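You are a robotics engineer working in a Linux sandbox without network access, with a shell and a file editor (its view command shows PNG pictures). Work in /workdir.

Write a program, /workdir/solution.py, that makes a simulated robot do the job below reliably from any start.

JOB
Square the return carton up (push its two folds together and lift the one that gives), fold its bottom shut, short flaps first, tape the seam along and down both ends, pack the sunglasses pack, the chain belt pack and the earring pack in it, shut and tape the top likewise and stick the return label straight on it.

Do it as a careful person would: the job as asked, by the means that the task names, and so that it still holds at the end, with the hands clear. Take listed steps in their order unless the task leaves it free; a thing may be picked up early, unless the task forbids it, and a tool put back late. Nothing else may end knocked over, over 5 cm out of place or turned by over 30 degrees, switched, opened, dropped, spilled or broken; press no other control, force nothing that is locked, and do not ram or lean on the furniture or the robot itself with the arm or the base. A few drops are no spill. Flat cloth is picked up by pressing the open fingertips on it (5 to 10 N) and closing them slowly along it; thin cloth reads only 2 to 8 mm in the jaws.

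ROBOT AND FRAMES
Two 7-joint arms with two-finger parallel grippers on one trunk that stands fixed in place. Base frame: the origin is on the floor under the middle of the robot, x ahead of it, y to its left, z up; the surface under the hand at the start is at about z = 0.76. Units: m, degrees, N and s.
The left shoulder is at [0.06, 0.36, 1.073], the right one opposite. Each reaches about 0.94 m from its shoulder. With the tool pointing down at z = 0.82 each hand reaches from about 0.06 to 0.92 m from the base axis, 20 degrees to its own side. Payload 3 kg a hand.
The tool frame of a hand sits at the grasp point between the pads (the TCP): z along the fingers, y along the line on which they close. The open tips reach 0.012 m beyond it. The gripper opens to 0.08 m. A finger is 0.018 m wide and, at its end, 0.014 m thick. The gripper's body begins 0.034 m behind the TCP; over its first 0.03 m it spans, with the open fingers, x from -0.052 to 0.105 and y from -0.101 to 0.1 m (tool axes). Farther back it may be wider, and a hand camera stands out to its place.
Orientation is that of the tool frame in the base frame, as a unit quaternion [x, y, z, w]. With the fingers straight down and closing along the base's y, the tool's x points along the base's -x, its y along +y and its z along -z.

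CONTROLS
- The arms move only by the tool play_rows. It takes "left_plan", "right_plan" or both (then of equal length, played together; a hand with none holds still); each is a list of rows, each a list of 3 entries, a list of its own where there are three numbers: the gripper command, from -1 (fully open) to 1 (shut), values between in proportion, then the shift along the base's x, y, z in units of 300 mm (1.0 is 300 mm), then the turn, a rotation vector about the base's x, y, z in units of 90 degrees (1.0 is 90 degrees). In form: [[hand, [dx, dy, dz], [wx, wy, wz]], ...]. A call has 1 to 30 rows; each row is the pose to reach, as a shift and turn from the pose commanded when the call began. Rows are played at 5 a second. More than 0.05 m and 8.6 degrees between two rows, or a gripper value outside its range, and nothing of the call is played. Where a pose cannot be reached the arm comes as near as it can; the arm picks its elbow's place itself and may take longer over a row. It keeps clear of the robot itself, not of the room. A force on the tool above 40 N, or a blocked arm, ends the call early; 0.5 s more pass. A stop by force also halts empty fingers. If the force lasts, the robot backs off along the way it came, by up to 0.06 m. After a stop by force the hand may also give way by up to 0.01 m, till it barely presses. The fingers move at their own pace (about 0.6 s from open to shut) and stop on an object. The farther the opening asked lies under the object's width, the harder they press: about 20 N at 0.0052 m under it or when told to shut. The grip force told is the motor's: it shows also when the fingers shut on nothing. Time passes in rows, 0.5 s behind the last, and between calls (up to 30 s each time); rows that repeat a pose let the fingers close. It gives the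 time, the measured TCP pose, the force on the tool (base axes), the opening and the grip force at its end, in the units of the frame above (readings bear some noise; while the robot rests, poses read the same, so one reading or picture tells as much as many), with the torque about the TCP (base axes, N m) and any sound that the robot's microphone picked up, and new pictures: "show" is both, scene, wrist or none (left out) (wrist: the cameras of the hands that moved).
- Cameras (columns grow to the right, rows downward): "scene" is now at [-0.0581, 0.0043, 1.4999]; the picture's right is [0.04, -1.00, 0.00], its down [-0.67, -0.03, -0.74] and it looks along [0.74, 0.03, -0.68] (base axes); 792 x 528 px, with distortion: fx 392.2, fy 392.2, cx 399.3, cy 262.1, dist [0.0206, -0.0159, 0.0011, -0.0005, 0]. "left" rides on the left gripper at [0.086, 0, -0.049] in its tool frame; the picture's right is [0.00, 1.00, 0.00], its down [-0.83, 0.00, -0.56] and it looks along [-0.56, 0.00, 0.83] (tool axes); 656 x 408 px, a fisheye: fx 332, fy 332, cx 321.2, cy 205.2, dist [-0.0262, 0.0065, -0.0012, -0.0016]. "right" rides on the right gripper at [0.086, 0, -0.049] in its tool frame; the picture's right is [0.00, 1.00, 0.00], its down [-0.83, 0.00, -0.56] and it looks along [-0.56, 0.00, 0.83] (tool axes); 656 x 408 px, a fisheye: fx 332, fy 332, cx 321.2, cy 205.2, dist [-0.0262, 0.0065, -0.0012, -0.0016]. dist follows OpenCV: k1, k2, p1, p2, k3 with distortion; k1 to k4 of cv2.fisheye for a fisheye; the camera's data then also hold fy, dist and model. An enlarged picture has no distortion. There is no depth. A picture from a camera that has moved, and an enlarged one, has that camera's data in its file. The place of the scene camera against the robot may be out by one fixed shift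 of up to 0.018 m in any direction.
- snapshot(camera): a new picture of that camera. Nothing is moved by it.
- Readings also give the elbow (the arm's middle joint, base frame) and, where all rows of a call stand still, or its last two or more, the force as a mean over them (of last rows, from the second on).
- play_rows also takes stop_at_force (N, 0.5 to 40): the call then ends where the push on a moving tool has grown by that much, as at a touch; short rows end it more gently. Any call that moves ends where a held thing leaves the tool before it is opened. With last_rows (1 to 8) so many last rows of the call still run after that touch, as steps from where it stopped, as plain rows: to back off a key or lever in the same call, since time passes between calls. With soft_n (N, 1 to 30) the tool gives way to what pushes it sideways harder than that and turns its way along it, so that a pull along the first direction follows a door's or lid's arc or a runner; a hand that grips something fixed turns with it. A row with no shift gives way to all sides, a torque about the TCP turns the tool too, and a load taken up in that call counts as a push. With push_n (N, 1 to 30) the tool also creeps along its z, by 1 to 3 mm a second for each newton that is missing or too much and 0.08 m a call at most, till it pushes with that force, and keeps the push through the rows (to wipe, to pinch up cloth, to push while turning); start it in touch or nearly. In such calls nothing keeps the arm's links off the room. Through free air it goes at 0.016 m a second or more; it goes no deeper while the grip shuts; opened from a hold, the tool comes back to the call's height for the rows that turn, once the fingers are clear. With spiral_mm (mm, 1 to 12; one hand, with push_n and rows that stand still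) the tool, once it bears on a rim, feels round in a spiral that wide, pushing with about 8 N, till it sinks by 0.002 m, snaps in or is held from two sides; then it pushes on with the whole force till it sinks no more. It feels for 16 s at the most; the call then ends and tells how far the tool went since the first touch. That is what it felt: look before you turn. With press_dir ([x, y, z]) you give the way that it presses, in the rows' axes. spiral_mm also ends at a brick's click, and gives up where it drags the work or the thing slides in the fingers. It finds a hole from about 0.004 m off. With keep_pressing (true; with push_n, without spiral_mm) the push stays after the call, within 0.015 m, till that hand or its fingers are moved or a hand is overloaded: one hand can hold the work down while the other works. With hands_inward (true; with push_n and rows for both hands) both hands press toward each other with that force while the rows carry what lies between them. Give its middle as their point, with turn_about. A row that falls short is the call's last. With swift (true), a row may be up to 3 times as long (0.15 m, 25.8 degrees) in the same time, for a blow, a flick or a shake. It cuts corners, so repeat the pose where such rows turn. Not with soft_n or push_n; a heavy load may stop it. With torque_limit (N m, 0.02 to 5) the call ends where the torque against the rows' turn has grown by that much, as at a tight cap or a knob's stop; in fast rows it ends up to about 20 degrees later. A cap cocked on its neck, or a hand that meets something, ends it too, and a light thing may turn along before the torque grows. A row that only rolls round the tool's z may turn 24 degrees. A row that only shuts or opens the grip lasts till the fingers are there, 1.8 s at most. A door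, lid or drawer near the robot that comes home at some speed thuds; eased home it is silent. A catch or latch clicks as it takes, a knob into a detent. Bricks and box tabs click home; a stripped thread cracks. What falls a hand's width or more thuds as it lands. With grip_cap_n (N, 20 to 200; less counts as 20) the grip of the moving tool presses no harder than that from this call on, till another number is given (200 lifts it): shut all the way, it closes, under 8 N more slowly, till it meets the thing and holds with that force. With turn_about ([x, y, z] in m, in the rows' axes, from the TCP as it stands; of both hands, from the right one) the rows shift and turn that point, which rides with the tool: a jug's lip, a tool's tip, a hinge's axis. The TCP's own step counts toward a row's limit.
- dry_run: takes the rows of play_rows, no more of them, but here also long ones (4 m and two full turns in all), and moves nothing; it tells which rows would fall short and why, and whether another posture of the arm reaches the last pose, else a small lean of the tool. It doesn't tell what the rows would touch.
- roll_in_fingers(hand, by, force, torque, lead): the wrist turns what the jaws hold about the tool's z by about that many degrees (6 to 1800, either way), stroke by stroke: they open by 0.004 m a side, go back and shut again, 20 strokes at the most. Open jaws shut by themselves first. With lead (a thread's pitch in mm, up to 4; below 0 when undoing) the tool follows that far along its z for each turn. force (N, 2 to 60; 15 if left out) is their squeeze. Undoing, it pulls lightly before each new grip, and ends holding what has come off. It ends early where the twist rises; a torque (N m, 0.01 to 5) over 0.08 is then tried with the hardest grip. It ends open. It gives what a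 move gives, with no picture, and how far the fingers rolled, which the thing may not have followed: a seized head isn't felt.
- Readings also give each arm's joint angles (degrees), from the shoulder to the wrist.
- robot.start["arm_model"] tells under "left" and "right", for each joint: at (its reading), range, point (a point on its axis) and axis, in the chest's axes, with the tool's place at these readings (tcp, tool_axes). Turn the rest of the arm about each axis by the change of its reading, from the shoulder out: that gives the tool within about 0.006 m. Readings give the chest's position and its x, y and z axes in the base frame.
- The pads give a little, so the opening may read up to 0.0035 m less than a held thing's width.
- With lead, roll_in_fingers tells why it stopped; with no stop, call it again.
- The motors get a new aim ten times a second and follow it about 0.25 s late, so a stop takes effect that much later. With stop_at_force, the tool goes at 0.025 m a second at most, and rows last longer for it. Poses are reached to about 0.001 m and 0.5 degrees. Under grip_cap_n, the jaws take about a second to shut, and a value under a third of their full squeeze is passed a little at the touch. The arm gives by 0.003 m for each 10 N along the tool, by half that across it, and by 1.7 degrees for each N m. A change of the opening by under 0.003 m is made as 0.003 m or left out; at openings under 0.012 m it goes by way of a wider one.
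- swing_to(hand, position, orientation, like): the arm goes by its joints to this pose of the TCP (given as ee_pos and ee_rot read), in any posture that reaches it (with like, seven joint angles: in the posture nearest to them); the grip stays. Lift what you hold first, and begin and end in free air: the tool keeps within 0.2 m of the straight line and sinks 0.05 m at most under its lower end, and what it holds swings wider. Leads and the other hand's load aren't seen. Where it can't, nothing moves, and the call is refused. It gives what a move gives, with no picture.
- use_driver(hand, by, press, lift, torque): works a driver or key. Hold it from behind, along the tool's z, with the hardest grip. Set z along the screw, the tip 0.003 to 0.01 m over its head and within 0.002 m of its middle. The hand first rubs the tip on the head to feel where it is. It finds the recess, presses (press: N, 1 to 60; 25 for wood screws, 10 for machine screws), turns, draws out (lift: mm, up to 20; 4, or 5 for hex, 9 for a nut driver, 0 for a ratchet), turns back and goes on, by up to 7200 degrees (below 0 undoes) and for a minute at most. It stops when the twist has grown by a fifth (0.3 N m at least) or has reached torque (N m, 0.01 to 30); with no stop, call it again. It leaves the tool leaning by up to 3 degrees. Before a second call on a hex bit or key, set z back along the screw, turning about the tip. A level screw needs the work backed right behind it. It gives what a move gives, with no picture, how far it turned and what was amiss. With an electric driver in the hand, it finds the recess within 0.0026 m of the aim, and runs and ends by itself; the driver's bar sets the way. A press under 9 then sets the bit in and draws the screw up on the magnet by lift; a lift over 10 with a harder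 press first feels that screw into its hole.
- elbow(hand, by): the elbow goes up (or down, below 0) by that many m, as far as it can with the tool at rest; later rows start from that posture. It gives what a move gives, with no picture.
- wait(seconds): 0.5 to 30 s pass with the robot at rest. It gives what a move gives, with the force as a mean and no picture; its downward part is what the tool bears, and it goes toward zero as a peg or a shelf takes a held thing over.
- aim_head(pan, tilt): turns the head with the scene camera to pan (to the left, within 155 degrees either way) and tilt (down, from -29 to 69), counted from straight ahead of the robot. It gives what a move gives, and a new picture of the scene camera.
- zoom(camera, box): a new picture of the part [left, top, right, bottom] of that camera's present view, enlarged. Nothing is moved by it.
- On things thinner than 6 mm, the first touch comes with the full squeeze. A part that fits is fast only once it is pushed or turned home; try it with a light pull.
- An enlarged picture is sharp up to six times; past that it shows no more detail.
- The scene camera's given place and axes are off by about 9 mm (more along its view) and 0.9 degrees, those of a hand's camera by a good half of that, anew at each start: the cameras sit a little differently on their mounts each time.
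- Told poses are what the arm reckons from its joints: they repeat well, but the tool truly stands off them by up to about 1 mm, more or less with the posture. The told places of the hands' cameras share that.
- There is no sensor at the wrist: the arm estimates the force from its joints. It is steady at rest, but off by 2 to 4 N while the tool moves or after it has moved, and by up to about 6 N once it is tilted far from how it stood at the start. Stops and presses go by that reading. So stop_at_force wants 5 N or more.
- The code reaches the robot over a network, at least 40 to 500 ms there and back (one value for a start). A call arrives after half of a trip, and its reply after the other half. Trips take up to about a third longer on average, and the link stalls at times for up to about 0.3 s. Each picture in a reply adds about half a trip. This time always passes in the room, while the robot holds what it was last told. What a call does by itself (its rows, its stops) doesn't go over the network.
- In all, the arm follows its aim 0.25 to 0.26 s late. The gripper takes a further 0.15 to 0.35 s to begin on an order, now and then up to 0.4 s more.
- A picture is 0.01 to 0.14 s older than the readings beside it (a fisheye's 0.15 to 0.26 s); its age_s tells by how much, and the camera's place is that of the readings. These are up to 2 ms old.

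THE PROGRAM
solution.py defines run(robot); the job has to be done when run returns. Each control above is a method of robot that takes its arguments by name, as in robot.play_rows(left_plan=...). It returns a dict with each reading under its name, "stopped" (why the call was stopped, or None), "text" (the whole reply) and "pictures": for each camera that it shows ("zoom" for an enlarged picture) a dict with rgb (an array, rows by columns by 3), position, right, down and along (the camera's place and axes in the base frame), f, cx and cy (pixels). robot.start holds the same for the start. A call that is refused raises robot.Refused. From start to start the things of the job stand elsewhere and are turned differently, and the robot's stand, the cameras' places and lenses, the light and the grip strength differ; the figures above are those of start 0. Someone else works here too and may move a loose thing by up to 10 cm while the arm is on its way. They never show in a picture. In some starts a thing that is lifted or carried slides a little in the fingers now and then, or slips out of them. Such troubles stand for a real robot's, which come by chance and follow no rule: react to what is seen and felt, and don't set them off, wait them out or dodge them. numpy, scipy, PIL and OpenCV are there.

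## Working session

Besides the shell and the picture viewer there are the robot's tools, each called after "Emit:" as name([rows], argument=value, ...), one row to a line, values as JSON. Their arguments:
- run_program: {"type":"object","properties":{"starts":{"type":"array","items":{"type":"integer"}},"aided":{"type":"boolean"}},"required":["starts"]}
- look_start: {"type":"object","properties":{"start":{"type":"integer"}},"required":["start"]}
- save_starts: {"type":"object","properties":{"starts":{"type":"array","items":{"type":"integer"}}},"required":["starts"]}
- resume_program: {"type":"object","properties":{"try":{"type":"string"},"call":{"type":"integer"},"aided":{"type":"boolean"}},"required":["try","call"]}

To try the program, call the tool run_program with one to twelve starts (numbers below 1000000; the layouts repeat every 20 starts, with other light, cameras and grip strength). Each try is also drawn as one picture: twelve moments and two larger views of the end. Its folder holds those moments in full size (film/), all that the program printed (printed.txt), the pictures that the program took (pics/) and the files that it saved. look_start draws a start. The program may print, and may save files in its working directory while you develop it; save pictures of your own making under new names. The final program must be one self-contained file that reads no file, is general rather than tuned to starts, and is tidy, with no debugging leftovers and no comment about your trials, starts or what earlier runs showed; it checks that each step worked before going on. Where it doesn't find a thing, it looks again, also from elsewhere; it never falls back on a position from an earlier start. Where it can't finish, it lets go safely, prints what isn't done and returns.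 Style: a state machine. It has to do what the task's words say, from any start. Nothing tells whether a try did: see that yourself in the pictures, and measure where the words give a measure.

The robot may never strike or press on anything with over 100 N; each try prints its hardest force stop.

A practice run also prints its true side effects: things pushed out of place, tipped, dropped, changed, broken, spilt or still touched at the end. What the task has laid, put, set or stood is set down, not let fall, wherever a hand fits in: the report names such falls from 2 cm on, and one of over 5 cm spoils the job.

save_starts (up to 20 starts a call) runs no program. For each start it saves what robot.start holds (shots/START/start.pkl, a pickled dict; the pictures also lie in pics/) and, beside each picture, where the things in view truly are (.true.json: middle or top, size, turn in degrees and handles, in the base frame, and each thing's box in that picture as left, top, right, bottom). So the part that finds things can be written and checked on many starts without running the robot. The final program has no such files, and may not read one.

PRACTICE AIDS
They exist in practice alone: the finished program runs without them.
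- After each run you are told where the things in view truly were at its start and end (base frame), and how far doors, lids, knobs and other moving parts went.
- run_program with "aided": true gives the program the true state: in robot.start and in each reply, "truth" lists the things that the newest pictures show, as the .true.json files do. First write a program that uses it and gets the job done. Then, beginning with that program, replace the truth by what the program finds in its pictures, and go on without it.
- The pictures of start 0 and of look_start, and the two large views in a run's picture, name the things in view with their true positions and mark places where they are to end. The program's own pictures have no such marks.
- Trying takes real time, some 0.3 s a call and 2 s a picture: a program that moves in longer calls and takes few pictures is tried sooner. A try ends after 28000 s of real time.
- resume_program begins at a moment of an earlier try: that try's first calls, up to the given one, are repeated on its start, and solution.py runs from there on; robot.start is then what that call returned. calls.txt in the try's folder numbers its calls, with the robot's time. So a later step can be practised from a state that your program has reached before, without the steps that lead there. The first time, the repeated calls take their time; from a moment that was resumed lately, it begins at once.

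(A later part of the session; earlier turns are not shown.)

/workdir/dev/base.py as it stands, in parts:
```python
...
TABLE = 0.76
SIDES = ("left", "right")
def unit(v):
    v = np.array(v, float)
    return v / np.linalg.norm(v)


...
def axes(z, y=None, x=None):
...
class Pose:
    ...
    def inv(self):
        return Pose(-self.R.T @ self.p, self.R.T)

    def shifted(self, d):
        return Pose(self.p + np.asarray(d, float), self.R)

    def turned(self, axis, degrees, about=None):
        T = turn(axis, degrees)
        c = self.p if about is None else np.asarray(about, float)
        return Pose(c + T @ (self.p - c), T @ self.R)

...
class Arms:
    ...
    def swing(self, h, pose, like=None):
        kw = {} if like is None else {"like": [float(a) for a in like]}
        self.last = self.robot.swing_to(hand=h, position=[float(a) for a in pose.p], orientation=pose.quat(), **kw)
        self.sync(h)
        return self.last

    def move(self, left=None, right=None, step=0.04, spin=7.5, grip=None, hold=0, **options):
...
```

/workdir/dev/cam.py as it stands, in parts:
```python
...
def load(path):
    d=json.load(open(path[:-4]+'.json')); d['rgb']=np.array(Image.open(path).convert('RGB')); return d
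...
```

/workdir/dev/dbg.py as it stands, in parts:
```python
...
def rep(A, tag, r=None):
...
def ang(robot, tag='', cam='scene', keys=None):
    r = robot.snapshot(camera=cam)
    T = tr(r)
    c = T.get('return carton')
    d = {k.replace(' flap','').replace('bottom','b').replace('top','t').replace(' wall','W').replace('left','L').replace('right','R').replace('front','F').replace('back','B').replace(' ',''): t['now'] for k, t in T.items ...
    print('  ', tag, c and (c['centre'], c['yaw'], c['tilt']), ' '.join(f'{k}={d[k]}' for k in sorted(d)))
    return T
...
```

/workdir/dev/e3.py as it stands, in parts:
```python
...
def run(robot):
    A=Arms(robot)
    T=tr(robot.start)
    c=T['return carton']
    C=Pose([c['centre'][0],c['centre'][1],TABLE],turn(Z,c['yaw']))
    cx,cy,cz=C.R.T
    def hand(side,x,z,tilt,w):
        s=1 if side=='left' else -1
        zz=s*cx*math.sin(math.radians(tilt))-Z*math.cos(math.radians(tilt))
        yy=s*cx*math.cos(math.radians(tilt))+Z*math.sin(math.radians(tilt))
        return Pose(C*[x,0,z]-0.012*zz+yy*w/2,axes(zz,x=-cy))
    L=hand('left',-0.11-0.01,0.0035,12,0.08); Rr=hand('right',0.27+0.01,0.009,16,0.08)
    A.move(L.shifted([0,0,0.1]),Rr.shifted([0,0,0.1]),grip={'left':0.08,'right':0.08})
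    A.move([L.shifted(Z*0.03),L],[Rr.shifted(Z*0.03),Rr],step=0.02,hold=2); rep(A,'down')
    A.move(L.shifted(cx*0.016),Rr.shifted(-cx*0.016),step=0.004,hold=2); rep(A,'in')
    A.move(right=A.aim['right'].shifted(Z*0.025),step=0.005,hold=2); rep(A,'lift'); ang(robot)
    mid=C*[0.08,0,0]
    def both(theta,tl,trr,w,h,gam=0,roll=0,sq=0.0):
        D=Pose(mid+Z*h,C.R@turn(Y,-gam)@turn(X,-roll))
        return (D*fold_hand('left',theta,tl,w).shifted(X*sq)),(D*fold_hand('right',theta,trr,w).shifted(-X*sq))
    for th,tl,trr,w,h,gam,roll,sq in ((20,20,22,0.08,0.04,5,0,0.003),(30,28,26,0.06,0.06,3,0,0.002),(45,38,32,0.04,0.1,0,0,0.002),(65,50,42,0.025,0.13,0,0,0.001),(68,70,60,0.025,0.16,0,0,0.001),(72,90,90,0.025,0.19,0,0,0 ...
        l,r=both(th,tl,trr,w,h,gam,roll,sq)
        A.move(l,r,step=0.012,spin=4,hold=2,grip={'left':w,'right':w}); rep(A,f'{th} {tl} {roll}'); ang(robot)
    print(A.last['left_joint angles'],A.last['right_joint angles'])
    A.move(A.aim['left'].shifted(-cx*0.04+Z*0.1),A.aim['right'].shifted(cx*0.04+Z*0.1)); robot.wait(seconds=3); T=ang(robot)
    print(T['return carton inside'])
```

View /workdir/runs/010_start4/film.png

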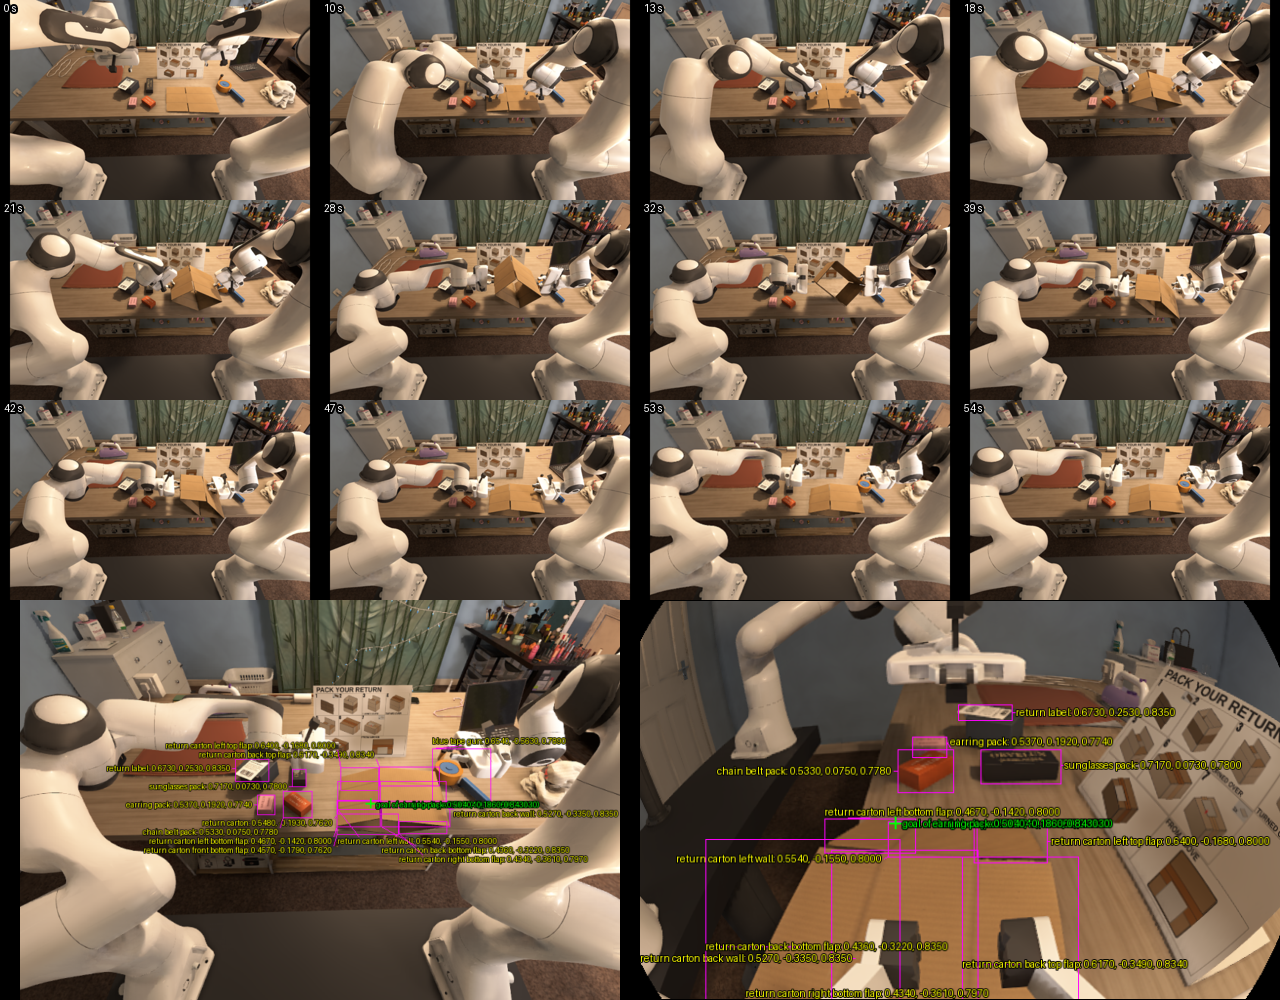

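View /workdir/start0/pics/000_scene.png

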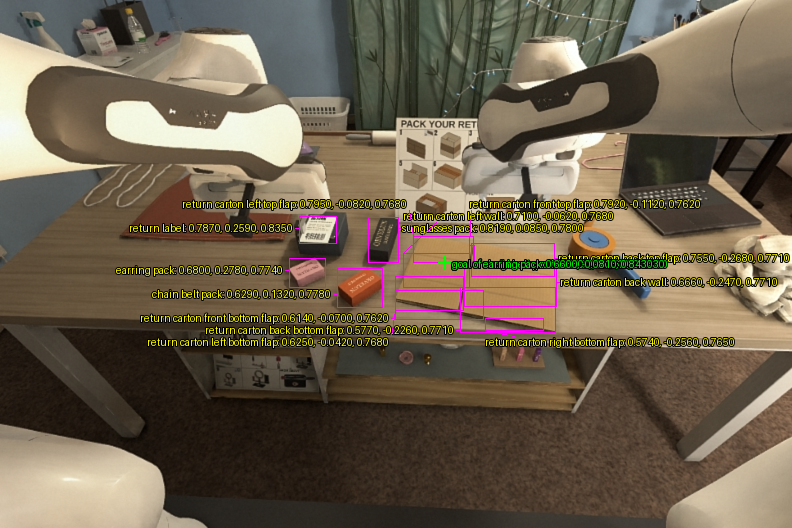

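```bash
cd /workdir
python - <<'E'
s=open('dev/e3.py').read()
a=s.index("    for th,tl,trr,w,h,gam,roll,sq in")
s=s[:a]+'''    for th,tl,trr,w,h,gam,roll,sq in ((20,20,22,0.08,0.04,5,0,0.003),(30,28,26,0.06,0.06,3,0,0.002),(45,38,32,0.04,0.1,0,0,0.002),(60,50,42,0.025,0.14,0,0,0.001),(62,70,60,0.025,0.18,0,0,0.001),(66,90,90,0.025,0.23,0,0,0.001),(68,90,90,0.025,0.23,0,45,0.001),(70,90,90,0.025,0.22,0,90,0.001),(75,90,90,0.025,0.14,0,90,0.001),(90,90,90,0.025,0.135,0,90,0.001),(105,90,90,0.025,0.135,0,90,0.001),(120,90,90,0.025,0.135,0,90,0.001),(135,90,90,0.025,0.135,0,90,0.001),(110,90,90,0.025,0.13,0,90,0.001),(90,90,90,0.025,0.13,0,90,0.001),(70,90,90,0.025,0.13,0,90,0.001),(50,90,90,0.025,0.13,0,90,0.001)):
        l,r=both(th,tl,trr,w,h,gam,roll,sq)
        A.move(l,r,step=0.012,spin=5,hold=1,grip={'left':w,'right':w}); rep(A,f'{th} {tl} {roll}'); ang(robot)
    print(A.last['left_joint angles'],A.last['right_joint angles'])
    A.move(A.aim['left'].shifted(-cx*0.04+Z*0.1),A.aim['right'].shifted(cx*0.04+Z*0.1)); robot.wait(seconds=3); T=ang(robot)
    robot.wait(seconds=20); T=ang(robot)
'''
open('dev/e4.py','w').write(s)
E
cat dev/base.py dev/dbg.py dev/e4.py > solution.py
```

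```text
(no output)
```

Emit:
run_program(starts=[4], aided=true)

```text
start 4: the program ran to its end; ended at 82 s after 44 calls; force stops 0; side effects: none; picture: runs/011_start4/film.png
truly, at the start (base frame, m): return carton middle [0.576, -0.169, 0.762], turned -93.0 degrees; sunglasses pack middle [0.717, 0.073, 0.78], turned -89.0 degrees; return carton inside top [0.531, -0.167, 0.843], turned -93.0 degrees; chain belt pack middle [0.533, 0.075, 0.778], turned 137.0 degrees; earring pack middle [0.537, 0.192, 0.774], turned -92.0 degrees; return label middle [0.673, 0.253, 0.835], turned -119.0 degrees; return carton back wall middle [0.567, -0.329, 0.771], turned to 178.0 degrees (shut 90.0, open 0.0); return carton back top flap middle [0.659, -0.334, 0.771], turned to 0.0 degrees (shut 90.0, open 0.0); return carton back bottom flap middle [0.476, -0.324, 0.771], turned to 0.0 degrees (shut 90.0, open 0.0); return carton right bottom flap middle [0.478, -0.354, 0.765], turned to -0.0 degrees (shut 90.0, open 0.0); return carton front top flap middle [0.667, -0.174, 0.762], turned to 0.0 degrees (shut 90.0, open 0.0); return carton left wall middle [0.577, -0.139, 0.768], turned to 2.0 degrees (shut 90.0, open 0.0); blue tape gun middle [0.654, -0.563, 0.789], turned 19.0 degrees; return carton front bottom flap middle [0.484, -0.164, 0.762], turned to 0.0 degrees (shut 90.0, open 0.0); return carton left top flap middle [0.664, -0.144, 0.768], turned to 0.0 degrees (shut 90.0, open 0.0); return carton left bottom flap middle [0.49, -0.135, 0.768], turned to 0.0 degrees (shut 90.0, open 0.0)
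truly, at the end (base frame, m): return carton middle [0.494, -0.196, 0.891], turned -132.0 degrees; sunglasses pack middle [0.717, 0.073, 0.78], turned -89.0 degrees; return carton inside top [0.554, -0.251, 0.936], turned -132.0 degrees; chain belt pack middle [0.533, 0.075, 0.778], turned 137.0 degrees; earring pack middle [0.537, 0.192, 0.774], turned -92.0 degrees; return label middle [0.673, 0.253, 0.835], turned -119.0 degrees; return carton left bottom flap middle [0.634, -0.164, 0.979], turned to -0.0 degrees (shut 90.0, open 0.0); return carton right bottom flap middle [0.483, -0.33, 0.979], turned to -0.0 degrees (shut 90.0, open 0.0); return carton left wall middle [0.634, -0.164, 0.891], turned to 94.2 degrees (shut 90.0, open 0.0); return carton back bottom flap middle [0.622, -0.298, 0.983], turned to 0.0 degrees (shut 90.0, open 0.0); return carton right wall middle [0.483, -0.33, 0.891], turned to 94.2 degrees (shut 90.0, open 0.0); return carton front bottom flap middle [0.494, -0.196, 0.983], turned to -0.0 degrees (shut 90.0, open 0.0); return carton back wall middle [0.622, -0.298, 0.891], turned to 85.8 degrees (shut 90.0, open 0.0); return carton left top flap middle [0.634, -0.164, 0.804], turned to -0.0 degrees (shut 90.0, open 0.0); return carton right top flap middle [0.483, -0.33, 0.804], turned to -0.0 degrees (shut 90.0, open 0.0); blue tape gun middle [0.654, -0.563, 0.789], turned 19.0 degrees
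truly, parts that move: return carton back wall turns from 90 (shut) to 0 (open) degrees: 178 at the start, 45 to 178 on the way, 85.8 at the end; return carton back top flap turns from 90 (shut) to 0 (open) degrees: 0 at the start, 0 to 0.1 on the way, 0.1 at the end; return carton back bottom flap turns from 90 (shut) to 0 (open) degrees: 0 at the start, 0 to 0 on the way, 0 at the end; return carton right bottom flap turns from 90 (shut) to 0 (open) degrees: -0 at the start, -0 to -0 on the way, -0 at the end; return carton front top flap turns from 90 (shut) to 0 (open) degrees: 0 at the start, -0.1 to 0 on the way, -0.1 at the end; return carton left wall turns from 90 (shut) to 0 (open) degrees: 2 at the start, 2 to 135 on the way, 94.2 at the end; return carton front bottom flap turns from 90 (shut) to 0 (open) degrees: 0 at the start, 0 to 0 on the way, -0 at the end; return carton left top flap turns from 90 (shut) to 0 (open) degrees: 0 at the start, 0 to 0 on the way, -0 at the end
84.5 Rb=-0.0 Rt=-0.0
75 90 90 t=35.7 rt=69 | l [0.582 -0.096 0.900] F[0.5 1.5 1.3] o0.0252 | r [0.562 -0.401 0.900] F[-2.0 -2.3 -0.3] o0.0254
    ([0.496, -0.194, 0.901], -129.0, 91) BW=92.4 Bb=0.0 Bt=-0.0 Fb=-0.0 LW=87.6 Lb=-0.0 Lt=-0.0 RW=87.6 Rb=-0.0 Rt=-0.0
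90 90 90 t=37.9 rt=74 | l [0.582 -0.109 0.895] F[0.6 0.9 1.6] o0.0252 | r [0.562 -0.388 0.895] F[-1.6 -2.6 -0.4] o0.0254
    ([0.49, -0.201, 0.895], -133.0, 90) BW=81.3 Bb=0.0 Bt=-0.0 Fb=-0.0 LW=98.7 Lb=-0.0 Lt=-0.0 RW=98.7 Rb=-0.0 Rt=-0.0
105 90 90 t=40.1 rt=79 | l [0.583 -0.124 0.895] F[-1.2 1.6 1.6] o0.0252 | r [0.562 -0.373 0.895] F[-2.2 -3.5 0.6] o0.0254
    ([0.485, -0.21, 0.893], -138.0, 90) BW=69.0 Bb=0.0 Bt=0.1 Fb=-0.0 LW=111.0 Lb=-0.0 Lt=-0.0 RW=111.0 Rb=-0.0 Rt=-0.0
120 90 90 t=42.3 rt=84 | l [0.584 -0.141 0.895] F[0.1 0.5 1.9] o0.0252 | r [0.560 -0.357 0.895] F[-1.8 -2.4 1.3] o0.0254
    ([0.48, -0.22, 0.893], -143.0, 89) BW=56.4 Bb=0.0 Bt=0.1 Fb=-0.0 LW=123.6 Lb=-0.0 Lt=-0.0 RW=123.6 Rb=-0.0 Rt=-0.0
135 90 90 t=44.5 rt=89 | l [0.587 -0.157 0.895] F[0.9 3.2 1.1] o0.0252 | r [0.557 -0.340 0.895] F[-1.9 -3.7 -0.6] o0.0254
    ([0.478, -0.229, 0.893], -148.0, 89) BW=45.0 Bb=0.0 Bt=0.1 Fb=-0.0 LW=135.0 Lb=-0.0 Lt=-0.0 RW=135.0 Rb=-0.0 Rt=-0.0
110 90 90 t=46.9 rt=94 | l [0.583 -0.130 0.890] F[1.6 0.2 1.7] o0.0252 | r [0.561 -0.368 0.890] F[-2.2 -1.6 1.3] o0.0254
    ([0.484, -0.213, 0.891], -140.0, 90) BW=64.8 Bb=0.0 Bt=0.1 Ft=-0.1 LW=115.2 Lb=-0.0 Lt=-0.0 RW=115.2 Rb=-0.0 Rt=-0.0
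90 90 90 t=49.1 rt=99 | l [0.582 -0.109 0.890] F[1.1 -1.1 1.6] o0.0252 | r [0.561 -0.388 0.889] F[-0.8 0.3 0.2] o0.0254
    ([0.491, -0.2, 0.891], -134.0, 90) BW=80.9 Bb=0.0 Bt=0.1 Ft=-0.1 LW=99.1 Lb=-0.0 Lt=-0.0 RW=99.1 Rb=-0.0 Rt=-0.0
70 90 90 t=51.3 rt=103 | l [0.582 -0.093 0.890] F[1.5 0.2 1.7] o0.0252 | r [0.562 -0.404 0.890] F[-2.1 0.6 0.4] o0.0254
    ([0.494, -0.196, 0.891], -132.0, 90) BW=85.8 Bb=0.0 Bt=0.1 Ft=-0.1 LW=94.2 Lb=-0.0 Lt=-0.0 RW=94.2 Rb=-0.0 Rt=-0.0
50 90 90 t=53.3 rt=106 | l [0.582 -0.084 0.890] F[2.8 0.5 2.0] o0.0252 | r [0.561 -0.413 0.890] F[-1.5 -0.1 0.4] o0.0254
    ([0.494, -0.196, 0.891], -132.0, 90) BW=85.8 Bb=0.0 Bt=0.1 Ft=-0.1 LW=94.2 Lb=-0.0 Lt=-0.0 RW=94.2 Rb=-0.0 Rt=-0.0
[-30.0, 79.6, 69.6, 108.2, 54.2, 28.2, 36.4] [-28.3, 39.2, -1.5, 112.0, 66.7, 103.2, 25.7]
    ([0.494, -0.196, 0.891], -132.0, 90) BW=85.8 Bb=0.0 Fb=-0.0 LW=94.2 Lb=-0.0 Lt=-0.0 RW=94.2 Rb=-0.0 Rt=-0.0
    ([0.494, -0.196, 0.891], -132.0, 90) BW=85.8 Bb=0.0 Fb=-0.0 LW=94.2 Lb=-0.0 Lt=-0.0 RW=94.2 Rb=-0.0 Rt=-0.0
```

```bash
cd /workdir
tail -8 runs/011_start4/calls.txt; cat dev/kin.py; cat dev/e2.py; cat dev/cam.py; python - <<'E'
import json,glob,numpy as np
for s in range(20):
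    T={t['name']:t for t in json.load(open(glob.glob(f'shots/{s}/pics/*scene.true.json')[0]))} if isinstance(json.load(open(glob.glob(f'shots/{s}/pics/*scene.true.json')[0])),list) else None
    if T is None: print(json.load(open(glob.glob(f'shots/{s}/pics/*scene.true.json')[0])).keys()); break
    if s==0: print(list(T))
E
```

```text
37 51.7 s snapshot
38 53.3 s play_rows
39 53.7 s snapshot
40 55.5 s play_rows
41 59.4 s wait
42 59.9 s snapshot
43 81.0 s wait
44 81.4 s snapshot
import numpy as np, pickle, math
from scipy.spatial.transform import Rotation as Rot
def skew(a): return np.array([[0,-a[2],a[1]],[a[2],0,-a[0]],[-a[1],a[0],0]])
class Chain:
    def __init__(self, m, chest=(0,0,1.073)):
        self.q0=np.radians(m['at']); self.lim=np.radians(m['range'])
        self.pt=np.array(m['point'])+chest; ax=np.array(m['axis']); self.ax=ax/np.linalg.norm(ax,axis=1)[:,None]
        self.tcp=np.array(m['tcp'])+chest
        self.R0=Rot.from_matrix(np.array(m['tool_axes']).T).as_matrix()
        self.K=[skew(a) for a in self.ax]; self.K2=[k@k for k in self.K]
    def fk(self,q):
        R=np.eye(3); t=np.zeros(3); P=[];Ax=[]
        for i in range(7):
            P.append(R@self.pt[i]+t); Ax.append(R@self.ax[i])
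            d=q[i]-self.q0[i]
            Ri=np.eye(3)+math.sin(d)*self.K[i]+(1-math.cos(d))*self.K2[i]
            t=t+R@(self.pt[i]-Ri@self.pt[i]); R=R@Ri
        return R@self.tcp+t, R@self.R0, np.array(P), np.array(Ax)
    def ik(self,p,R,q,iters=60,center=0.0):
        q=np.array(q,float); mid=self.lim.mean(1); half=(self.lim[:,1]-self.lim[:,0])/2
        for it in range(iters):
            pp,RR,P,Ax=self.fk(q)
            e=np.r_[p-pp,0.3*Rot.from_matrix(R@RR.T).as_rotvec()]
            err=np.linalg.norm(e)
            if err<2e-4 and (center==0 or it>12): break
            J=np.r_[np.cross(Ax,pp-P).T,0.3*Ax.T]
            Ji=J.T@np.linalg.inv(J@J.T+1e-4*np.eye(6))
            dq=Ji@e
            if center and it<iters-8:
                u=(q-mid)/half; dq+=(np.eye(7)-Ji@J)@(-center*u**5)
            m=np.abs(dq).max()
            if m>0.3: dq*=0.3/m
            q=np.clip(q+dq,self.lim[:,0],self.lim[:,1])
        return q,err
    def margin(self,q): return np.degrees(np.minimum(q-self.lim[:,0],self.lim[:,1]-q).min())
    def solve_all(self,p,R,n=20,seed=0):
        rng=np.random.default_rng(seed); out=[]
        for i in range(n):
            q=self.q0 if i==0 else self.q0*0.5+0.5*self.lim.mean(1)+rng.uniform(-1,1,7)*np.array([.8,.6,.8,.5,2.5,1,2.5])
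            q,e=self.ik(p,R,np.clip(q,self.lim[:,0],self.lim[:,1]),center=0.3)
            if e<1e-3 and all(np.abs(q-o).max()>0.5 for o in out): out.append(q)
        return out
def chains(start=0):
    d=pickle.load(open(f'/workdir/shots/{start}/start.pkl','rb'))
    return {h:Chain(d['arm_model'][h]) for h in ('left','right')}
if __name__=='__main__':
    C=chains()
    np.set_printoptions(precision=3,suppress=True)
    for h,q in (('left',[19.1, 29.6, 17.8, 107.5, -0.5, 39.0, -58.6]),('right',[-7.8, 10.8, -5.6, 133.2, 17.4, 39.2, -114.4])):
        p,R,P,Ax=C[h].fk(np.radians(q)); print(p,Rot.from_matrix(R).as_quat(),P[3])
    for h in C:
        p,R,P,Ax=C[h].fk(np.zeros(7)); print(p,R,P,Ax,sep='\n')
ROLLER=np.array([0.137,-0.051,0]); RR=0.0115
def gun_at(point,N,m,n):
    c,s=math.cos(math.radians(n)),math.sin(math.radians(n))
    xg=-c*N+s*m; yg=-s*N-c*m
    R=np.stack([xg,yg,np.cross(xg,yg)],1)
    return Pose(np.array(point)+RR*N-R@ROLLER,R)
def gun_true(robot,A,H):
    g=tr(robot.snapshot(camera='scene')).get('blue tape gun')
    if g:
        Gi=(A.pose('right')*H.inv()).inv()
        print('   gun off centre',np.round(Gi*g['centre'],4),'handle',np.round(Gi*g['handles'][0]-[-0.0935,-0.0175,0],4),g['tilt'])
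def run(robot):
    A=Arms(robot)
    T=tr(robot.start)
    g=T['blue tape gun']; G=Pose(g['centre'],turn(Z,g['yaw']))
    t=math.radians(28)
    H=Pose([-0.047,-0.0175,-0.002],axes([math.sin(t),0,-math.cos(t)],x=X))
    A.swing('right',(G*H).shifted(Z*0.12),like=[-10,10,-10,120,0,60,-170]); print(A.last['right_joint angles'])
    A.move(right=(G*H).shifted(Z*0.06),grip={'right':0.045})
    A.move(right=G*H,step=0.01,hold=2); rep(A,'at')
    A.move(grip={'right':0},hold=5); rep(A,'grip'); print(A.last['right_gripper_force'])
    A.move(right=A.aim['right'].shifted(Z*0.15),step=0.015,hold=3,show='wrist'); rep(A,'lift'); print(A.last['right_ft_torque'])
    gun_true(robot,A,H)
    c=T['return carton']
    P=np.array([c['centre'][0]+0.07,c['centre'][1]-0.1,0.773])
    A.swing('left',look_pose([P[0]-0.05,P[1]+0.26,0.88],P-X*0.05+Z*0.0,[0,0,-1]))
    m=-X
    A.move(right=[A.aim['right'].shifted(Z*0.1),gun_at(P+Z*0.1,Z,m,-10)*H],step=0.03,spin=6); rep(A,'above'); print(A.last['right_joint angles'])
    gun_true(robot,A,H)
    A.move(right=gun_at(P+Z*0.02,Z,m,-10)*H,step=0.02,hold=2); rep(A,'near')
    pic=robot.snapshot(camera='left')['pictures']['left']
    see=lambda: zoom_at(robot,'left',P-X*0.05+Z*0.02,0.12,pic)
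    F0=A.force('right')
    for d in (0.006,0.003,0,-0.003,-0.006,-0.009,-0.012):
        A.move(right=gun_at(P+Z*d,Z,m,-10)*H,step=0.005,hold=2); rep(A,f'press {d}')
        if (A.force('right')-F0)[2]>7: break
    see()
    for s in (0.03,0.06,0.1):
        A.move(right=gun_at(P+Z*d+m*s,Z,m,-10)*H,step=0.008,hold=2); rep(A,f'roll {s}')
    see(); gun_true(robot,A,H)
    for n in (10,30):
        A.move(right=gun_at(P+Z*d+m*s,Z,m,n)*H,step=0.015,spin=4,hold=2); rep(A,f'tilt {n}')
    see(); gun_true(robot,A,H)
    A.move(right=gun_at(P+Z*0.02+m*s,Z,m,30)*H,step=0.005,spin=4,hold=2); rep(A,f'up'); see()
    A.move(right=gun_at(P+Z*0.04+m*(s+0.03),Z,m,50)*H,step=0.008,spin=4,hold=2); rep(A,f'up'); see()
    A.move(right=gun_at(P+Z*0.07+m*(s+0.05),Z,m,70)*H,step=0.008,spin=4,hold=2); rep(A,f'up'); see()
    ang(robot)
import numpy as np, json, cv2
from PIL import Image
def load(path):
    d=json.load(open(path[:-4]+'.json')); d['rgb']=np.array(Image.open(path).convert('RGB')); return d
def rays(pic,uv):
    uv=np.array(uv,float).reshape(-1,1,2)
    K=np.array([[pic['f'],0,pic['cx']],[0,pic.get('fy',pic['f']),pic['cy']],[0,0,1]])
    m=pic.get('model')
    if m=='fisheye': n=cv2.fisheye.undistortPoints(uv,K,np.array(pic['dist'],float))
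    else: n=cv2.undistortPoints(uv,K,np.array(pic['dist'],float) if m else None)
    n=n.reshape(-1,2)
    return n[:,:1]*np.array(pic['right'])+n[:,1:]*np.array(pic['down'])+np.array(pic['along'])
def onz(pic,uv,z):
    r=rays(pic,uv); p=np.array(pic['position']); return p+r*((z-p[2])/r[:,2])[:,None]
def proj(pic,P):
    P=np.array(P,float).reshape(-1,3)-np.array(pic['position'])
    c=P@np.array([pic['right'],pic['down'],pic['along']]).T
    K=np.array([[pic['f'],0,pic['cx']],[0,pic.get('fy',pic['f']),pic['cy']],[0,0,1]])
    m=pic.get('model')
    if m=='fisheye': return cv2.fisheye.projectPoints(c.reshape(-1,1,3),np.zeros(3),np.zeros(3),K,np.array(pic['dist'],float))[0].reshape(-1,2)
    return cv2.projectPoints(c,np.zeros(3),np.zeros(3),K,np.array(pic['dist'],float) if m else None)[0].reshape(-1,2)
def ortho(pic,origin,ex,ey,w,h,res):
    u,v=np.meshgrid((np.arange(int(w/res))+.5)*res-w/2,h/2-(np.arange(int(h/res))+.5)*res)
    P=np.array(origin)+u[...,None]*np.array(ex)+v[...,None]*np.array(ey)
    uv=proj(pic,P.reshape(-1,3)).reshape(*u.shape,2).astype(np.float32)
    return cv2.remap(pic['rgb'],uv[...,0],uv[...,1],cv2.INTER_LINEAR)
def grid(im,w,h,res,step=2):
    im=im.copy()
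    for k in range(-40,41,step):
        x=int((k*0.01+w/2)/res)
        if 0<=x<im.shape[1]: im[:,x]=(im[:,x]*0.4+np.array([0,150,0])).astype(np.uint8); cv2.putText(im,str(k),(x+2,12),0,0.4,(0,255,0))
        y=int((h/2-k*0.01)/res)
        if 0<=y<im.shape[0]: im[y]=(im[y]*0.4+np.array([0,150,0])).astype(np.uint8); cv2.putText(im,str(k),(2,y-2),0,0.4,(0,255,0))
    return im
dict_keys(['time_s', 'things'])
```

```bash
cd /workdir; cat > dev/chain.py <<'E'


class Chain:
    """Kinematics of one arm, from the robot's own arm model."""

    def __init__(self, model, chest):
        self.q0 = np.radians(model["at"])
        self.lim = np.radians(model["range"])
        self.points = np.array(model["point"]) + chest
        self.ax = np.array([unit(a) for a in model["axis"]])
        self.tcp = np.array(model["tcp"]) + chest
        self.R0 = Rot.from_matrix(np.array(model["tool_axes"]).T).as_matrix()
        self.K = [np.cross(np.eye(3), a) for a in self.ax]
        self.K2 = [k @ k for k in self.K]

    def fk(self, q):
        R, t, points, ax = np.eye(3), np.zeros(3), [], []
        for i in range(7):
            points.append(R @ self.points[i] + t)
            ax.append(R @ self.ax[i])
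            d = q[i] - self.q0[i]
            Ri = np.eye(3) + math.sin(d) * self.K[i] + (1 - math.cos(d)) * self.K2[i]
            t = t + R @ (self.points[i] - Ri @ self.points[i])
            R = R @ Ri
        return Pose(R @ self.tcp + t, R @ self.R0), np.array(points), np.array(ax)

    def ik(self, pose, q, iters=50, centre=0.3):
        mid, half = self.lim.mean(1), (self.lim[:, 1] - self.lim[:, 0]) / 2
        for it in range(iters):
            at, points, ax = self.fk(q)
            e = np.r_[pose.p - at.p, 0.3 * Rot.from_matrix(pose.R @ at.R.T).as_rotvec()]
            err = np.linalg.norm(e)
            if err < 3e-4 and it > 3:
                break
            J = np.r_[np.cross(ax, at.p - points).T, 0.3 * ax.T]
            Ji = J.T @ np.linalg.inv(J @ J.T + 1e-4 * np.eye(6))
            dq = Ji @ e
            if it < iters - 8:
                dq += (np.eye(7) - Ji @ J) @ (-centre * ((q - mid) / half) ** 5)
            dq *= min(1.0, 0.3 / max(np.abs(dq).max(), 1e-9))
            q = np.clip(q + dq, self.lim[:, 0], self.lim[:, 1])
        return q, err

    def margin(self, q):
        return math.degrees(np.minimum(q - self.lim[:, 0], self.lim[:, 1] - q).min())

    def posture(self, poses):
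        """The joint angles at poses[0] from which the whole list is followed most easily."""
        best = None
        for q3 in (0.0, -0.7, 0.7):
            for q7 in (-2.4, -0.8, 0.8):
                q = np.array([-q3 * 0.5, 0.3, q3, 2.0, 0.0, 1.0, q7])
                first, worst = None, 30.0
                for pose in poses:
                    q, err = self.ik(pose, q)
                    first = q if first is None else first
                    low = self.fk(q)[1][3, 2]
                    worst = min(worst, self.margin(q) - 3000 * max(0, err - 1e-3) - 100 * max(0, 1.15 - low))
                score = worst - 2 * abs(first[2]) - abs(first[4])
                if best is None or score > best[0]:
                    best = (score, np.degrees(first))
        return best[1], best[0]
E
cat > dev/e5.py <<'E'
import pickle
LONG,SHORT,CARD=0.22,0.16,0.0035
def CH():
    d=pickle.load(open('/workdir/shots/0/start.pkl','rb'))
    return {h:Chain(d['arm_model'][h],np.array([0,0,1.073])) for h in SIDES}
def dirv(a): return np.array([math.cos(math.radians(a)),math.sin(math.radians(a)),0])
def carton(robot):
    T=ang(robot); c=T['return carton']
    th=T['left wall']['now'] if 'left wall' in T else 180-T['back wall']['now']
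    P=np.array(c['centre'])+0.08175*dirv(c['yaw']+th); P[2]=TABLE
    return P,c['yaw'],th
def go(A,C,h,poses):
    q,s=C[h].posture(poses); print('   swing',h,np.round(q),round(s))
    A.swing(h,poses[0],like=q); print('    got',A.last[h+'_joint angles'])
def tip_on(hinge,inw,phi,r,tau,half,x=None,y=None):
    f,t=math.radians(phi),math.radians(tau)
    n=-math.cos(f)*inw+math.sin(f)*Z; tz=math.sin(t)*inw-math.cos(t)*Z
    P=hinge+r*(math.sin(f)*inw+math.cos(f)*Z)+n*(CARD+half*abs(math.cos(f+t)))
    return Pose(P-0.012*tz,axes(tz,x=x,y=y))
def run(robot):
    A=Arms(robot); C=CH()
    A.move(A.aim['left'].shifted([-0.05,0.15,0.15]),A.aim['right'].shifted([-0.05,-0.1,0.15]))
    P,yaw,th=carton(robot)
    u=dirv(yaw); v=np.cross(Z,u)
    # pinch the long flap on the far right with the right hand and drag round
    G=Pose(P+v*0.0818+Z*0.245,axes(-Z,x=u*1))
    dy=-45-yaw
    way=[G.turned(Z,-(180-dy)*k/8,P) for k in range(9)]
    go(A,C,'right',[G.shifted(Z*0.08)]+way[::2])
    A.move(right=G,grip={'right':0.05},step=0.02); A.move(grip={'right':0},hold=4); rep(A,'pinch')
    A.move(right=[w.shifted(Z*0.004) for w in way]+[way[-1]],step=0.02,spin=5,hold=1); rep(A,'turned')
    A.move(grip={'right':0.04},hold=3); A.move(right=A.aim['right'].shifted([0,-0.0,0.08])); A.move(right=A.aim['right'].shifted([-0.05,-0.2,0.02]))
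    P,yaw,th=carton(robot)
    u=dirv(yaw); u=u if u[0]>0 else -u; v=np.cross(Z,u)
    ZS=0.131+0.0505-0.002
    def short(phi,r=0.042,back=0):
        return [tip_on(P+s*u*0.11+Z*ZS-v*0.015,-s*u,phi,r,40,0.014,x=v).shifted(s*u*back) for s in (-1,1)]
    phis=list(range(0,131,10))
    L,R=zip(*[short(p) for p in phis]); l0,r0=short(0,back=0.03)
    go(A,C,'left',[l0.shifted(Z*0.06-u*0.03),l0,L[-1]]); go(A,C,'right',[r0.shifted(Z*0.06+u*0.03),r0,R[-1]])
    A.move(l0,r0,grip={'left':0,'right':0},step=0.02,show='scene'); rep(A,'at')
    for a,b in ((0,5),(5,9),(9,12),(12,14)):
        A.move(list(L[a:b]),list(R[a:b]),step=0.01,hold=1); rep(A,f'short {phis[b-1]}'); ang(robot)
    A.move([short(90)[0],short(70)[0].shifted(Z*0.01),l0.shifted(Z*0.06-u*0.03)],[short(90)[1],short(70)[1].shifted(Z*0.01),r0.shifted(Z*0.06+u*0.03)],step=0.015)
    P,yaw,th=carton(robot)
    u=dirv(yaw); u=u if u[0]>0 else -u; v=np.cross(Z,u)
    def long(phi,r=0.045,back=0):
        return [tip_on(P+s*v*0.08+Z*(ZS+0.0035),-s*v,phi,r,45,0.009,x=s*v).shifted(s*v*back) for s in (1,-1)]
    phis=list(range(0,91,10))
    L,R=zip(*[long(p) for p in phis]); l0,r0=long(0,back=0.03)
    go(A,C,'right',[r0.shifted(Z*0.08-v*0.03),r0,R[-1]]); go(A,C,'left',[l0.shifted(Z*0.08+v*0.03),l0,L[-1]])
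    A.move(l0,r0,grip={'left':0.08,'right':0.08},step=0.02,show='scene'); rep(A,'at')
    for a,b in ((0,5),(5,8),(8,10)):
        A.move(list(L[a:b]),list(R[a:b]),step=0.01,hold=1); rep(A,f'long {phis[b-1]}'); ang(robot)
    A.move(L[-1].shifted(-Z*0.004),R[-1].shifted(-Z*0.004),step=0.002,hold=2); rep(A,'press'); ang(robot)
    A.move([L[6],l0.shifted(Z*0.08+v*0.03)],[R[6],r0.shifted(Z*0.08-v*0.03)],step=0.015)
    carton(robot)
E
cat dev/base.py dev/chain.py dev/dbg.py dev/e5.py > solution.py
```

```text
(no output)
```

Emit:
resume_program(try="runs/011_start4", call=42, aided=true)

```text
start 4: the program crashed; ended at 115 s after 25 calls; force stops 0; side effects: none; picture: runs/012_start4/film.png
truly, at the start (base frame, m): return carton middle [0.576, -0.169, 0.762], turned -93.0 degrees; sunglasses pack middle [0.717, 0.073, 0.78], turned -89.0 degrees; return carton inside top [0.531, -0.167, 0.843], turned -93.0 degrees; chain belt pack middle [0.533, 0.075, 0.778], turned 137.0 degrees; earring pack middle [0.537, 0.192, 0.774], turned -92.0 degrees; return label middle [0.673, 0.253, 0.835], turned -119.0 degrees; return carton back wall middle [0.567, -0.329, 0.771], turned to 178.0 degrees (shut 90.0, open 0.0); return carton back top flap middle [0.659, -0.334, 0.771], turned to 0.0 degrees (shut 90.0, open 0.0); return carton back bottom flap middle [0.476, -0.324, 0.771], turned to 0.0 degrees (shut 90.0, open 0.0); return carton right bottom flap middle [0.478, -0.354, 0.765], turned to -0.0 degrees (shut 90.0, open 0.0); return carton front top flap middle [0.667, -0.174, 0.762], turned to 0.0 degrees (shut 90.0, open 0.0); return carton left wall middle [0.577, -0.139, 0.768], turned to 2.0 degrees (shut 90.0, open 0.0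); blue tape gun middle [0.654, -0.563, 0.789], turned 19.0 degrees; return carton front bottom flap middle [0.484, -0.164, 0.762], turned to 0.0 degrees (shut 90.0, open 0.0); return carton left top flap middle [0.664, -0.144, 0.768], turned to 0.0 degrees (shut 90.0, open 0.0); return carton left bottom flap middle [0.49, -0.135, 0.768], turned to 0.0 degrees (shut 90.0, open 0.0)
truly, at the end (base frame, m): return carton middle [0.628, -0.193, 0.891], turned 136.0 degrees; sunglasses pack middle [0.717, 0.073, 0.78], turned -89.0 degrees; return carton inside top [0.571, -0.252, 0.936], turned 136.0 degrees; chain belt pack middle [0.533, 0.075, 0.778], turned 137.0 degrees; earring pack middle [0.537, 0.192, 0.774], turned -92.0 degrees; return label middle [0.673, 0.253, 0.835], turned -119.0 degrees; return carton back bottom flap middle [0.513, -0.31, 0.983], turned to 0.2 degrees (shut 90.0, open 0.0); return carton right bottom flap middle [0.517, -0.2, 0.955], turned to 66.2 degrees (shut 90.0, open 0.0); return carton right wall middle [0.49, -0.174, 0.891], turned to 89.8 degrees (shut 90.0, open 0.0); return carton back wall middle [0.513, -0.31, 0.891], turned to 90.2 degrees (shut 90.0, open 0.0); return carton left bottom flap middle [0.625, -0.305, 0.957], turned to 62.2 degrees (shut 90.0, open 0.0); return carton front bottom flap middle [0.628, -0.193, 0.983], turned to -1.4 degrees (shut 90.0, open 0.0); return carton right top flap middle [0.49, -0.174, 0.804], turned to -0.0 degrees (shut 90.0, open 0.0); return carton left wall middle [0.65, -0.33, 0.891], turned to 89.8 degrees (shut 90.0, open 0.0); return carton back top flap middle [0.513, -0.31, 0.8], turned to 0.1 degrees (shut 90.0, open 0.0); return carton front top flap middle [0.627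, -0.194, 0.8], turned to 1.0 degrees (shut 90.0, open 0.0)
truly, parts that move: return carton back wall turns from 90 (shut) to 0 (open) degrees: 178 at the start, 45 to 178 on the way, 90.2 at the end; return carton back top flap turns from 90 (shut) to 0 (open) degrees: 0 at the start, 0 to 0.6 on the way, 0.1 at the end; return carton back bottom flap turns from 90 (shut) to 0 (open) degrees: 0 at the start, 0 to 0.2 on the way, 0.2 at the end; return carton right bottom flap turns from 90 (shut) to 0 (open) degrees: -0 at the start, -0 to 122.8 on the way, 66.2 at the end; return carton front top flap turns from 90 (shut) to 0 (open) degrees: 0 at the start, -0.1 to 1 on the way, 1 at the end; return carton left wall turns from 90 (shut) to 0 (open) degrees: 2 at the start, 2 to 135 on the way, 89.8 at the end; return carton front bottom flap turns from 90 (shut) to 0 (open) degrees: 0 at the start, -7.5 to 0 on the way, -1.4 at the end; return carton left top flap turns from 90 (shut) to 0 (open) degrees: 0 at the start, 0 to 0 on the way, -0 at the end
 l [0.441 -0.149 0.990] F[-0.7 0.8 -0.1] o0.0000 | r [0.670 -0.379 0.991] F[0.3 0.4 -0.5] o0.0000
short 40 t=96.0 rt=106 | l [0.487 -0.196 0.984] F[-3.8 6.0 0.4] o0.0000 | r [0.623 -0.333 0.986] F[3.7 -3.6 -0.7] o0.0000
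    ([0.627, -0.199, 0.892], 135.0, 90) BW=90.6 Bb=0.2 Bt=0.1 Fb=-0.0 LW=89.4 Lb=39.6 Lt=-0.0 RW=89.4 Rb=35.4 Rt=-0.0
short 80 t=98.6 rt=110 | l [0.498 -0.208 0.968] F[-7.3 8.7 4.3] o0.0000 | r [0.612 -0.323 0.970] F[5.5 -6.5 5.4] o0.0000
    ([0.628, -0.2, 0.891], 135.0, 90) BW=90.3 Bb=0.2 Bt=0.6 Fb=-3.5 LW=89.7 Lb=68.5 Lt=-0.0 RW=89.7 Rb=65.3 Rt=-0.0
short 110 t=101.0 rt=113 | l [0.503 -0.212 0.953] F[-3.0 4.0 5.9] o0.0000 | r [0.609 -0.319 0.954] F[3.2 -6.9 8.0] o0.0000
    ([0.628, -0.2, 0.891], 135.0, 90) BW=90.3 Bb=0.2 Bt=0.2 Fb=-7.5 LW=89.7 Lb=95.3 Lt=-0.0 RW=89.7 Rb=99.3 Rt=-0.0
short 130 t=103.2 rt=116 | l [0.502 -0.212 0.938] F[-0.4 1.8 5.2] o0.0000 | r [0.609 -0.319 0.939] F[2.1 -3.6 8.1] o0.0000
    ([0.628, -0.198, 0.891], 135.0, 90) BW=90.3 Bb=0.2 Bt=-0.0 Fb=-7.3 LW=89.7 Lb=115.7 Lt=-0.0 RW=89.7 Rb=122.8 Rt=-0.0
    ([0.628, -0.193, 0.891], 136.0, 90) BW=90.2 Bb=0.2 Fb=-1.4 LW=89.8 Lb=62.2 Lt=-0.0 RW=89.8 Rb=66.2 Rt=-0.0
   swing right [ -29.  -37.   16.  159.   67.   53. -101.] 13
    got [-26.0, -36.7, 13.5, 159.2, 65.4, 51.6, -100.6]
   swing left [ 15.  65.  43.  33.   5.  95. -94.] -81
Traceback (most recent call last):
  File "solution.py", line 286, in run
    go(A,C,'right',[r0.shifted(Z*0.08-v*0.03),r0,R[-1]]); go(A,C,'left',[l0.shifted(Z*0.08+v*0.03),l0,L[-1]])
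                                                          ~~^^^^^^^^^^^^^^^^^^^^^^^^^^^^^^^^^^^^^^^^^^^^^^^^^
  File "solution.py", line 249, in go
    A.swing(h,poses[0],like=q); print('    got',A.last[h+'_joint angles'])
    ~~~~~~~^^^^^^^^^^^^^^^^^^^
  File "solution.py", line 87, in swing
    self.last = self.robot.swing_to(hand=h, position=[float(a) for a in pose.p], orientation=pose.quat(), **kw)
                ~~~~~~~~~~~~~~~~~~~^^^^^^^^^^^^^^^^^^^^^^^^^^^^^^^^^^^^^^^^^^^^^^^^^^^^^^^^^^^^^^^^^^^^^^^^^^^^
Refused: it found no way there; nothing moved
```

```bash
cd /workdir; cat runs/012_start4/printed.txt | cut -c1-200 | head -30; cat runs/012_start4/calls.txt | tail -28; ls runs/012_start4/pics
```

```text
    ([0.494, -0.196, 0.891], -132.0, 90) BW=85.8 Bb=0.0 Fb=-0.0 LW=94.2 Lb=-0.0 RW=94.2 Rb=-0.0 Rt=-0.0
   swing right [  4.   2.   3. 114.  -0.  64. -42.] 30
    got [-3.3, 2.0, 9.5, 113.9, -0.4, 64.3, -41.6]
pinch t=70.4 rt=79 | l [0.534 0.106 1.139] F[-0.2 1.2 1.7] o0.0252 | r [0.620 -0.301 1.005] F[-1.5 0.8 2.1] o0.0034
turned t=76.7 rt=90 | l [0.534 0.106 1.139] F[-0.1 0.4 1.2] o0.0252 | r [0.501 -0.304 1.004] F[-0.9 0.6 0.1] o0.0034
    ([0.627, -0.199, 0.891], 135.0, 90) BW=93.6 Bb=0.2 Bt=0.1 Fb=-0.0 LW=86.4 Lb=-0.0 Lt=-0.0 RW=86.4 Rb=-0.0
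   swing left [ 51.   2.  -2. 135. -37.   5. -49.] 29
    got [41.3, 1.5, 8.3, 134.7, -37.2, 4.9, -49.5]
   swing right [ 16.  52. -52.  58.  53. 123. 112.] 4
    got [14.7, 50.6, -49.1, 58.2, 50.3, 121.9, 112.8]
at t=93.3 rt=104 | l [0.441 -0.149 0.990] F[-0.7 0.8 -0.1] o0.0000 | r [0.670 -0.379 0.991] F[0.3 0.4 -0.5] o0.0000
short 40 t=96.0 rt=106 | l [0.487 -0.196 0.984] F[-3.8 6.0 0.4] o0.0000 | r [0.623 -0.333 0.986] F[3.7 -3.6 -0.7] o0.0000
    ([0.627, -0.199, 0.892], 135.0, 90) BW=90.6 Bb=0.2 Bt=0.1 Fb=-0.0 LW=89.4 Lb=39.6 Lt=-0.0 RW=89.4 Rb=35.4 Rt=-0.0
short 80 t=98.6 rt=110 | l [0.498 -0.208 0.968] F[-7.3 8.7 4.3] o0.0000 | r [0.612 -0.323 0.970] F[5.5 -6.5 5.4] o0.0000
    ([0.628, -0.2, 0.891], 135.0, 90) BW=90.3 Bb=0.2 Bt=0.6 Fb=-3.5 LW=89.7 Lb=68.5 Lt=-0.0 RW=89.7 Rb=65.3 Rt=-0.0
short 110 t=101.0 rt=113 | l [0.503 -0.212 0.953] F[-3.0 4.0 5.9] o0.0000 | r [0.609 -0.319 0.954] F[3.2 -6.9 8.0] o0.0000
    ([0.628, -0.2, 0.891], 135.0, 90) BW=90.3 Bb=0.2 Bt=0.2 Fb=-7.5 LW=89.7 Lb=95.3 Lt=-0.0 RW=89.7 Rb=99.3 Rt=-0.0
short 130 t=103.2 rt=116 | l [0.502 -0.212 0.938] F[-0.4 1.8 5.2] o0.0000 | r [0.609 -0.319 0.939] F[2.1 -3.6 8.1] o0.0000
    ([0.628, -0.198, 0.891], 135.0, 90) BW=90.3 Bb=0.2 Bt=-0.0 Fb=-7.3 LW=89.7 Lb=115.7 Lt=-0.0 RW=89.7 Rb=122.8 Rt=-0.0
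    ([0.628, -0.193, 0.891], 136.0, 90) BW=90.2 Bb=0.2 Fb=-1.4 LW=89.8 Lb=62.2 Lt=-0.0 RW=89.8 Rb=66.2 Rt=-0.0
   swing right [ -29.  -37.   16.  159.   67.   53. -101.] 13
    got [-26.0, -36.7, 13.5, 159.2, 65.4, 51.6, -100.6]
   swing left [ 15.  65.  43.  33.   5.  95. -94.] -81
Traceback (most recent call last):
  File "solution.py", line 286, in run
    go(A,C,'right',[r0.shifted(Z*0.08-v*0.03),r0,R[-1]]); go(A,C,'left',[l0.shifted(Z*0.08+v*0.03),l0,L[-1]])
39 53.7 s snapshot
40 55.5 s play_rows
41 59.4 s wait
42 59.9 s snapshot
43 62.2 s play_rows
44 62.7 s snapshot
45 66.1 s swing_to
46 68.1 s play_rows
47 70.4 s play_rows
48 76.7 s play_rows
49 78.9 s play_rows
50 80.2 s play_rows
51 82.3 s play_rows
52 82.8 s snapshot
53 87.9 s swing_to
54 91.4 s swing_to
55 93.3 s play_rows
56 96.0 s play_rows
57 96.5 s snapshot
58 98.6 s play_rows
59 99.1 s snapshot
60 101.0 s play_rows
61 101.5 s snapshot
62 103.2 s play_rows
63 103.7 s snapshot
64 107.4 s play_rows
65 107.9 s snapshot
66 114.3 s swing_to
053_scene.json
053_scene.png
055_scene.json
055_scene.png
066_scene.json
066_scene.png
070_scene.json
070_scene.png
072_scene.json
072_scene.png
074_scene.json
074_scene.png
076_scene.json
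076_scene.png
078_scene.json
078_scene.png
080_scene.json
080_scene.png
```

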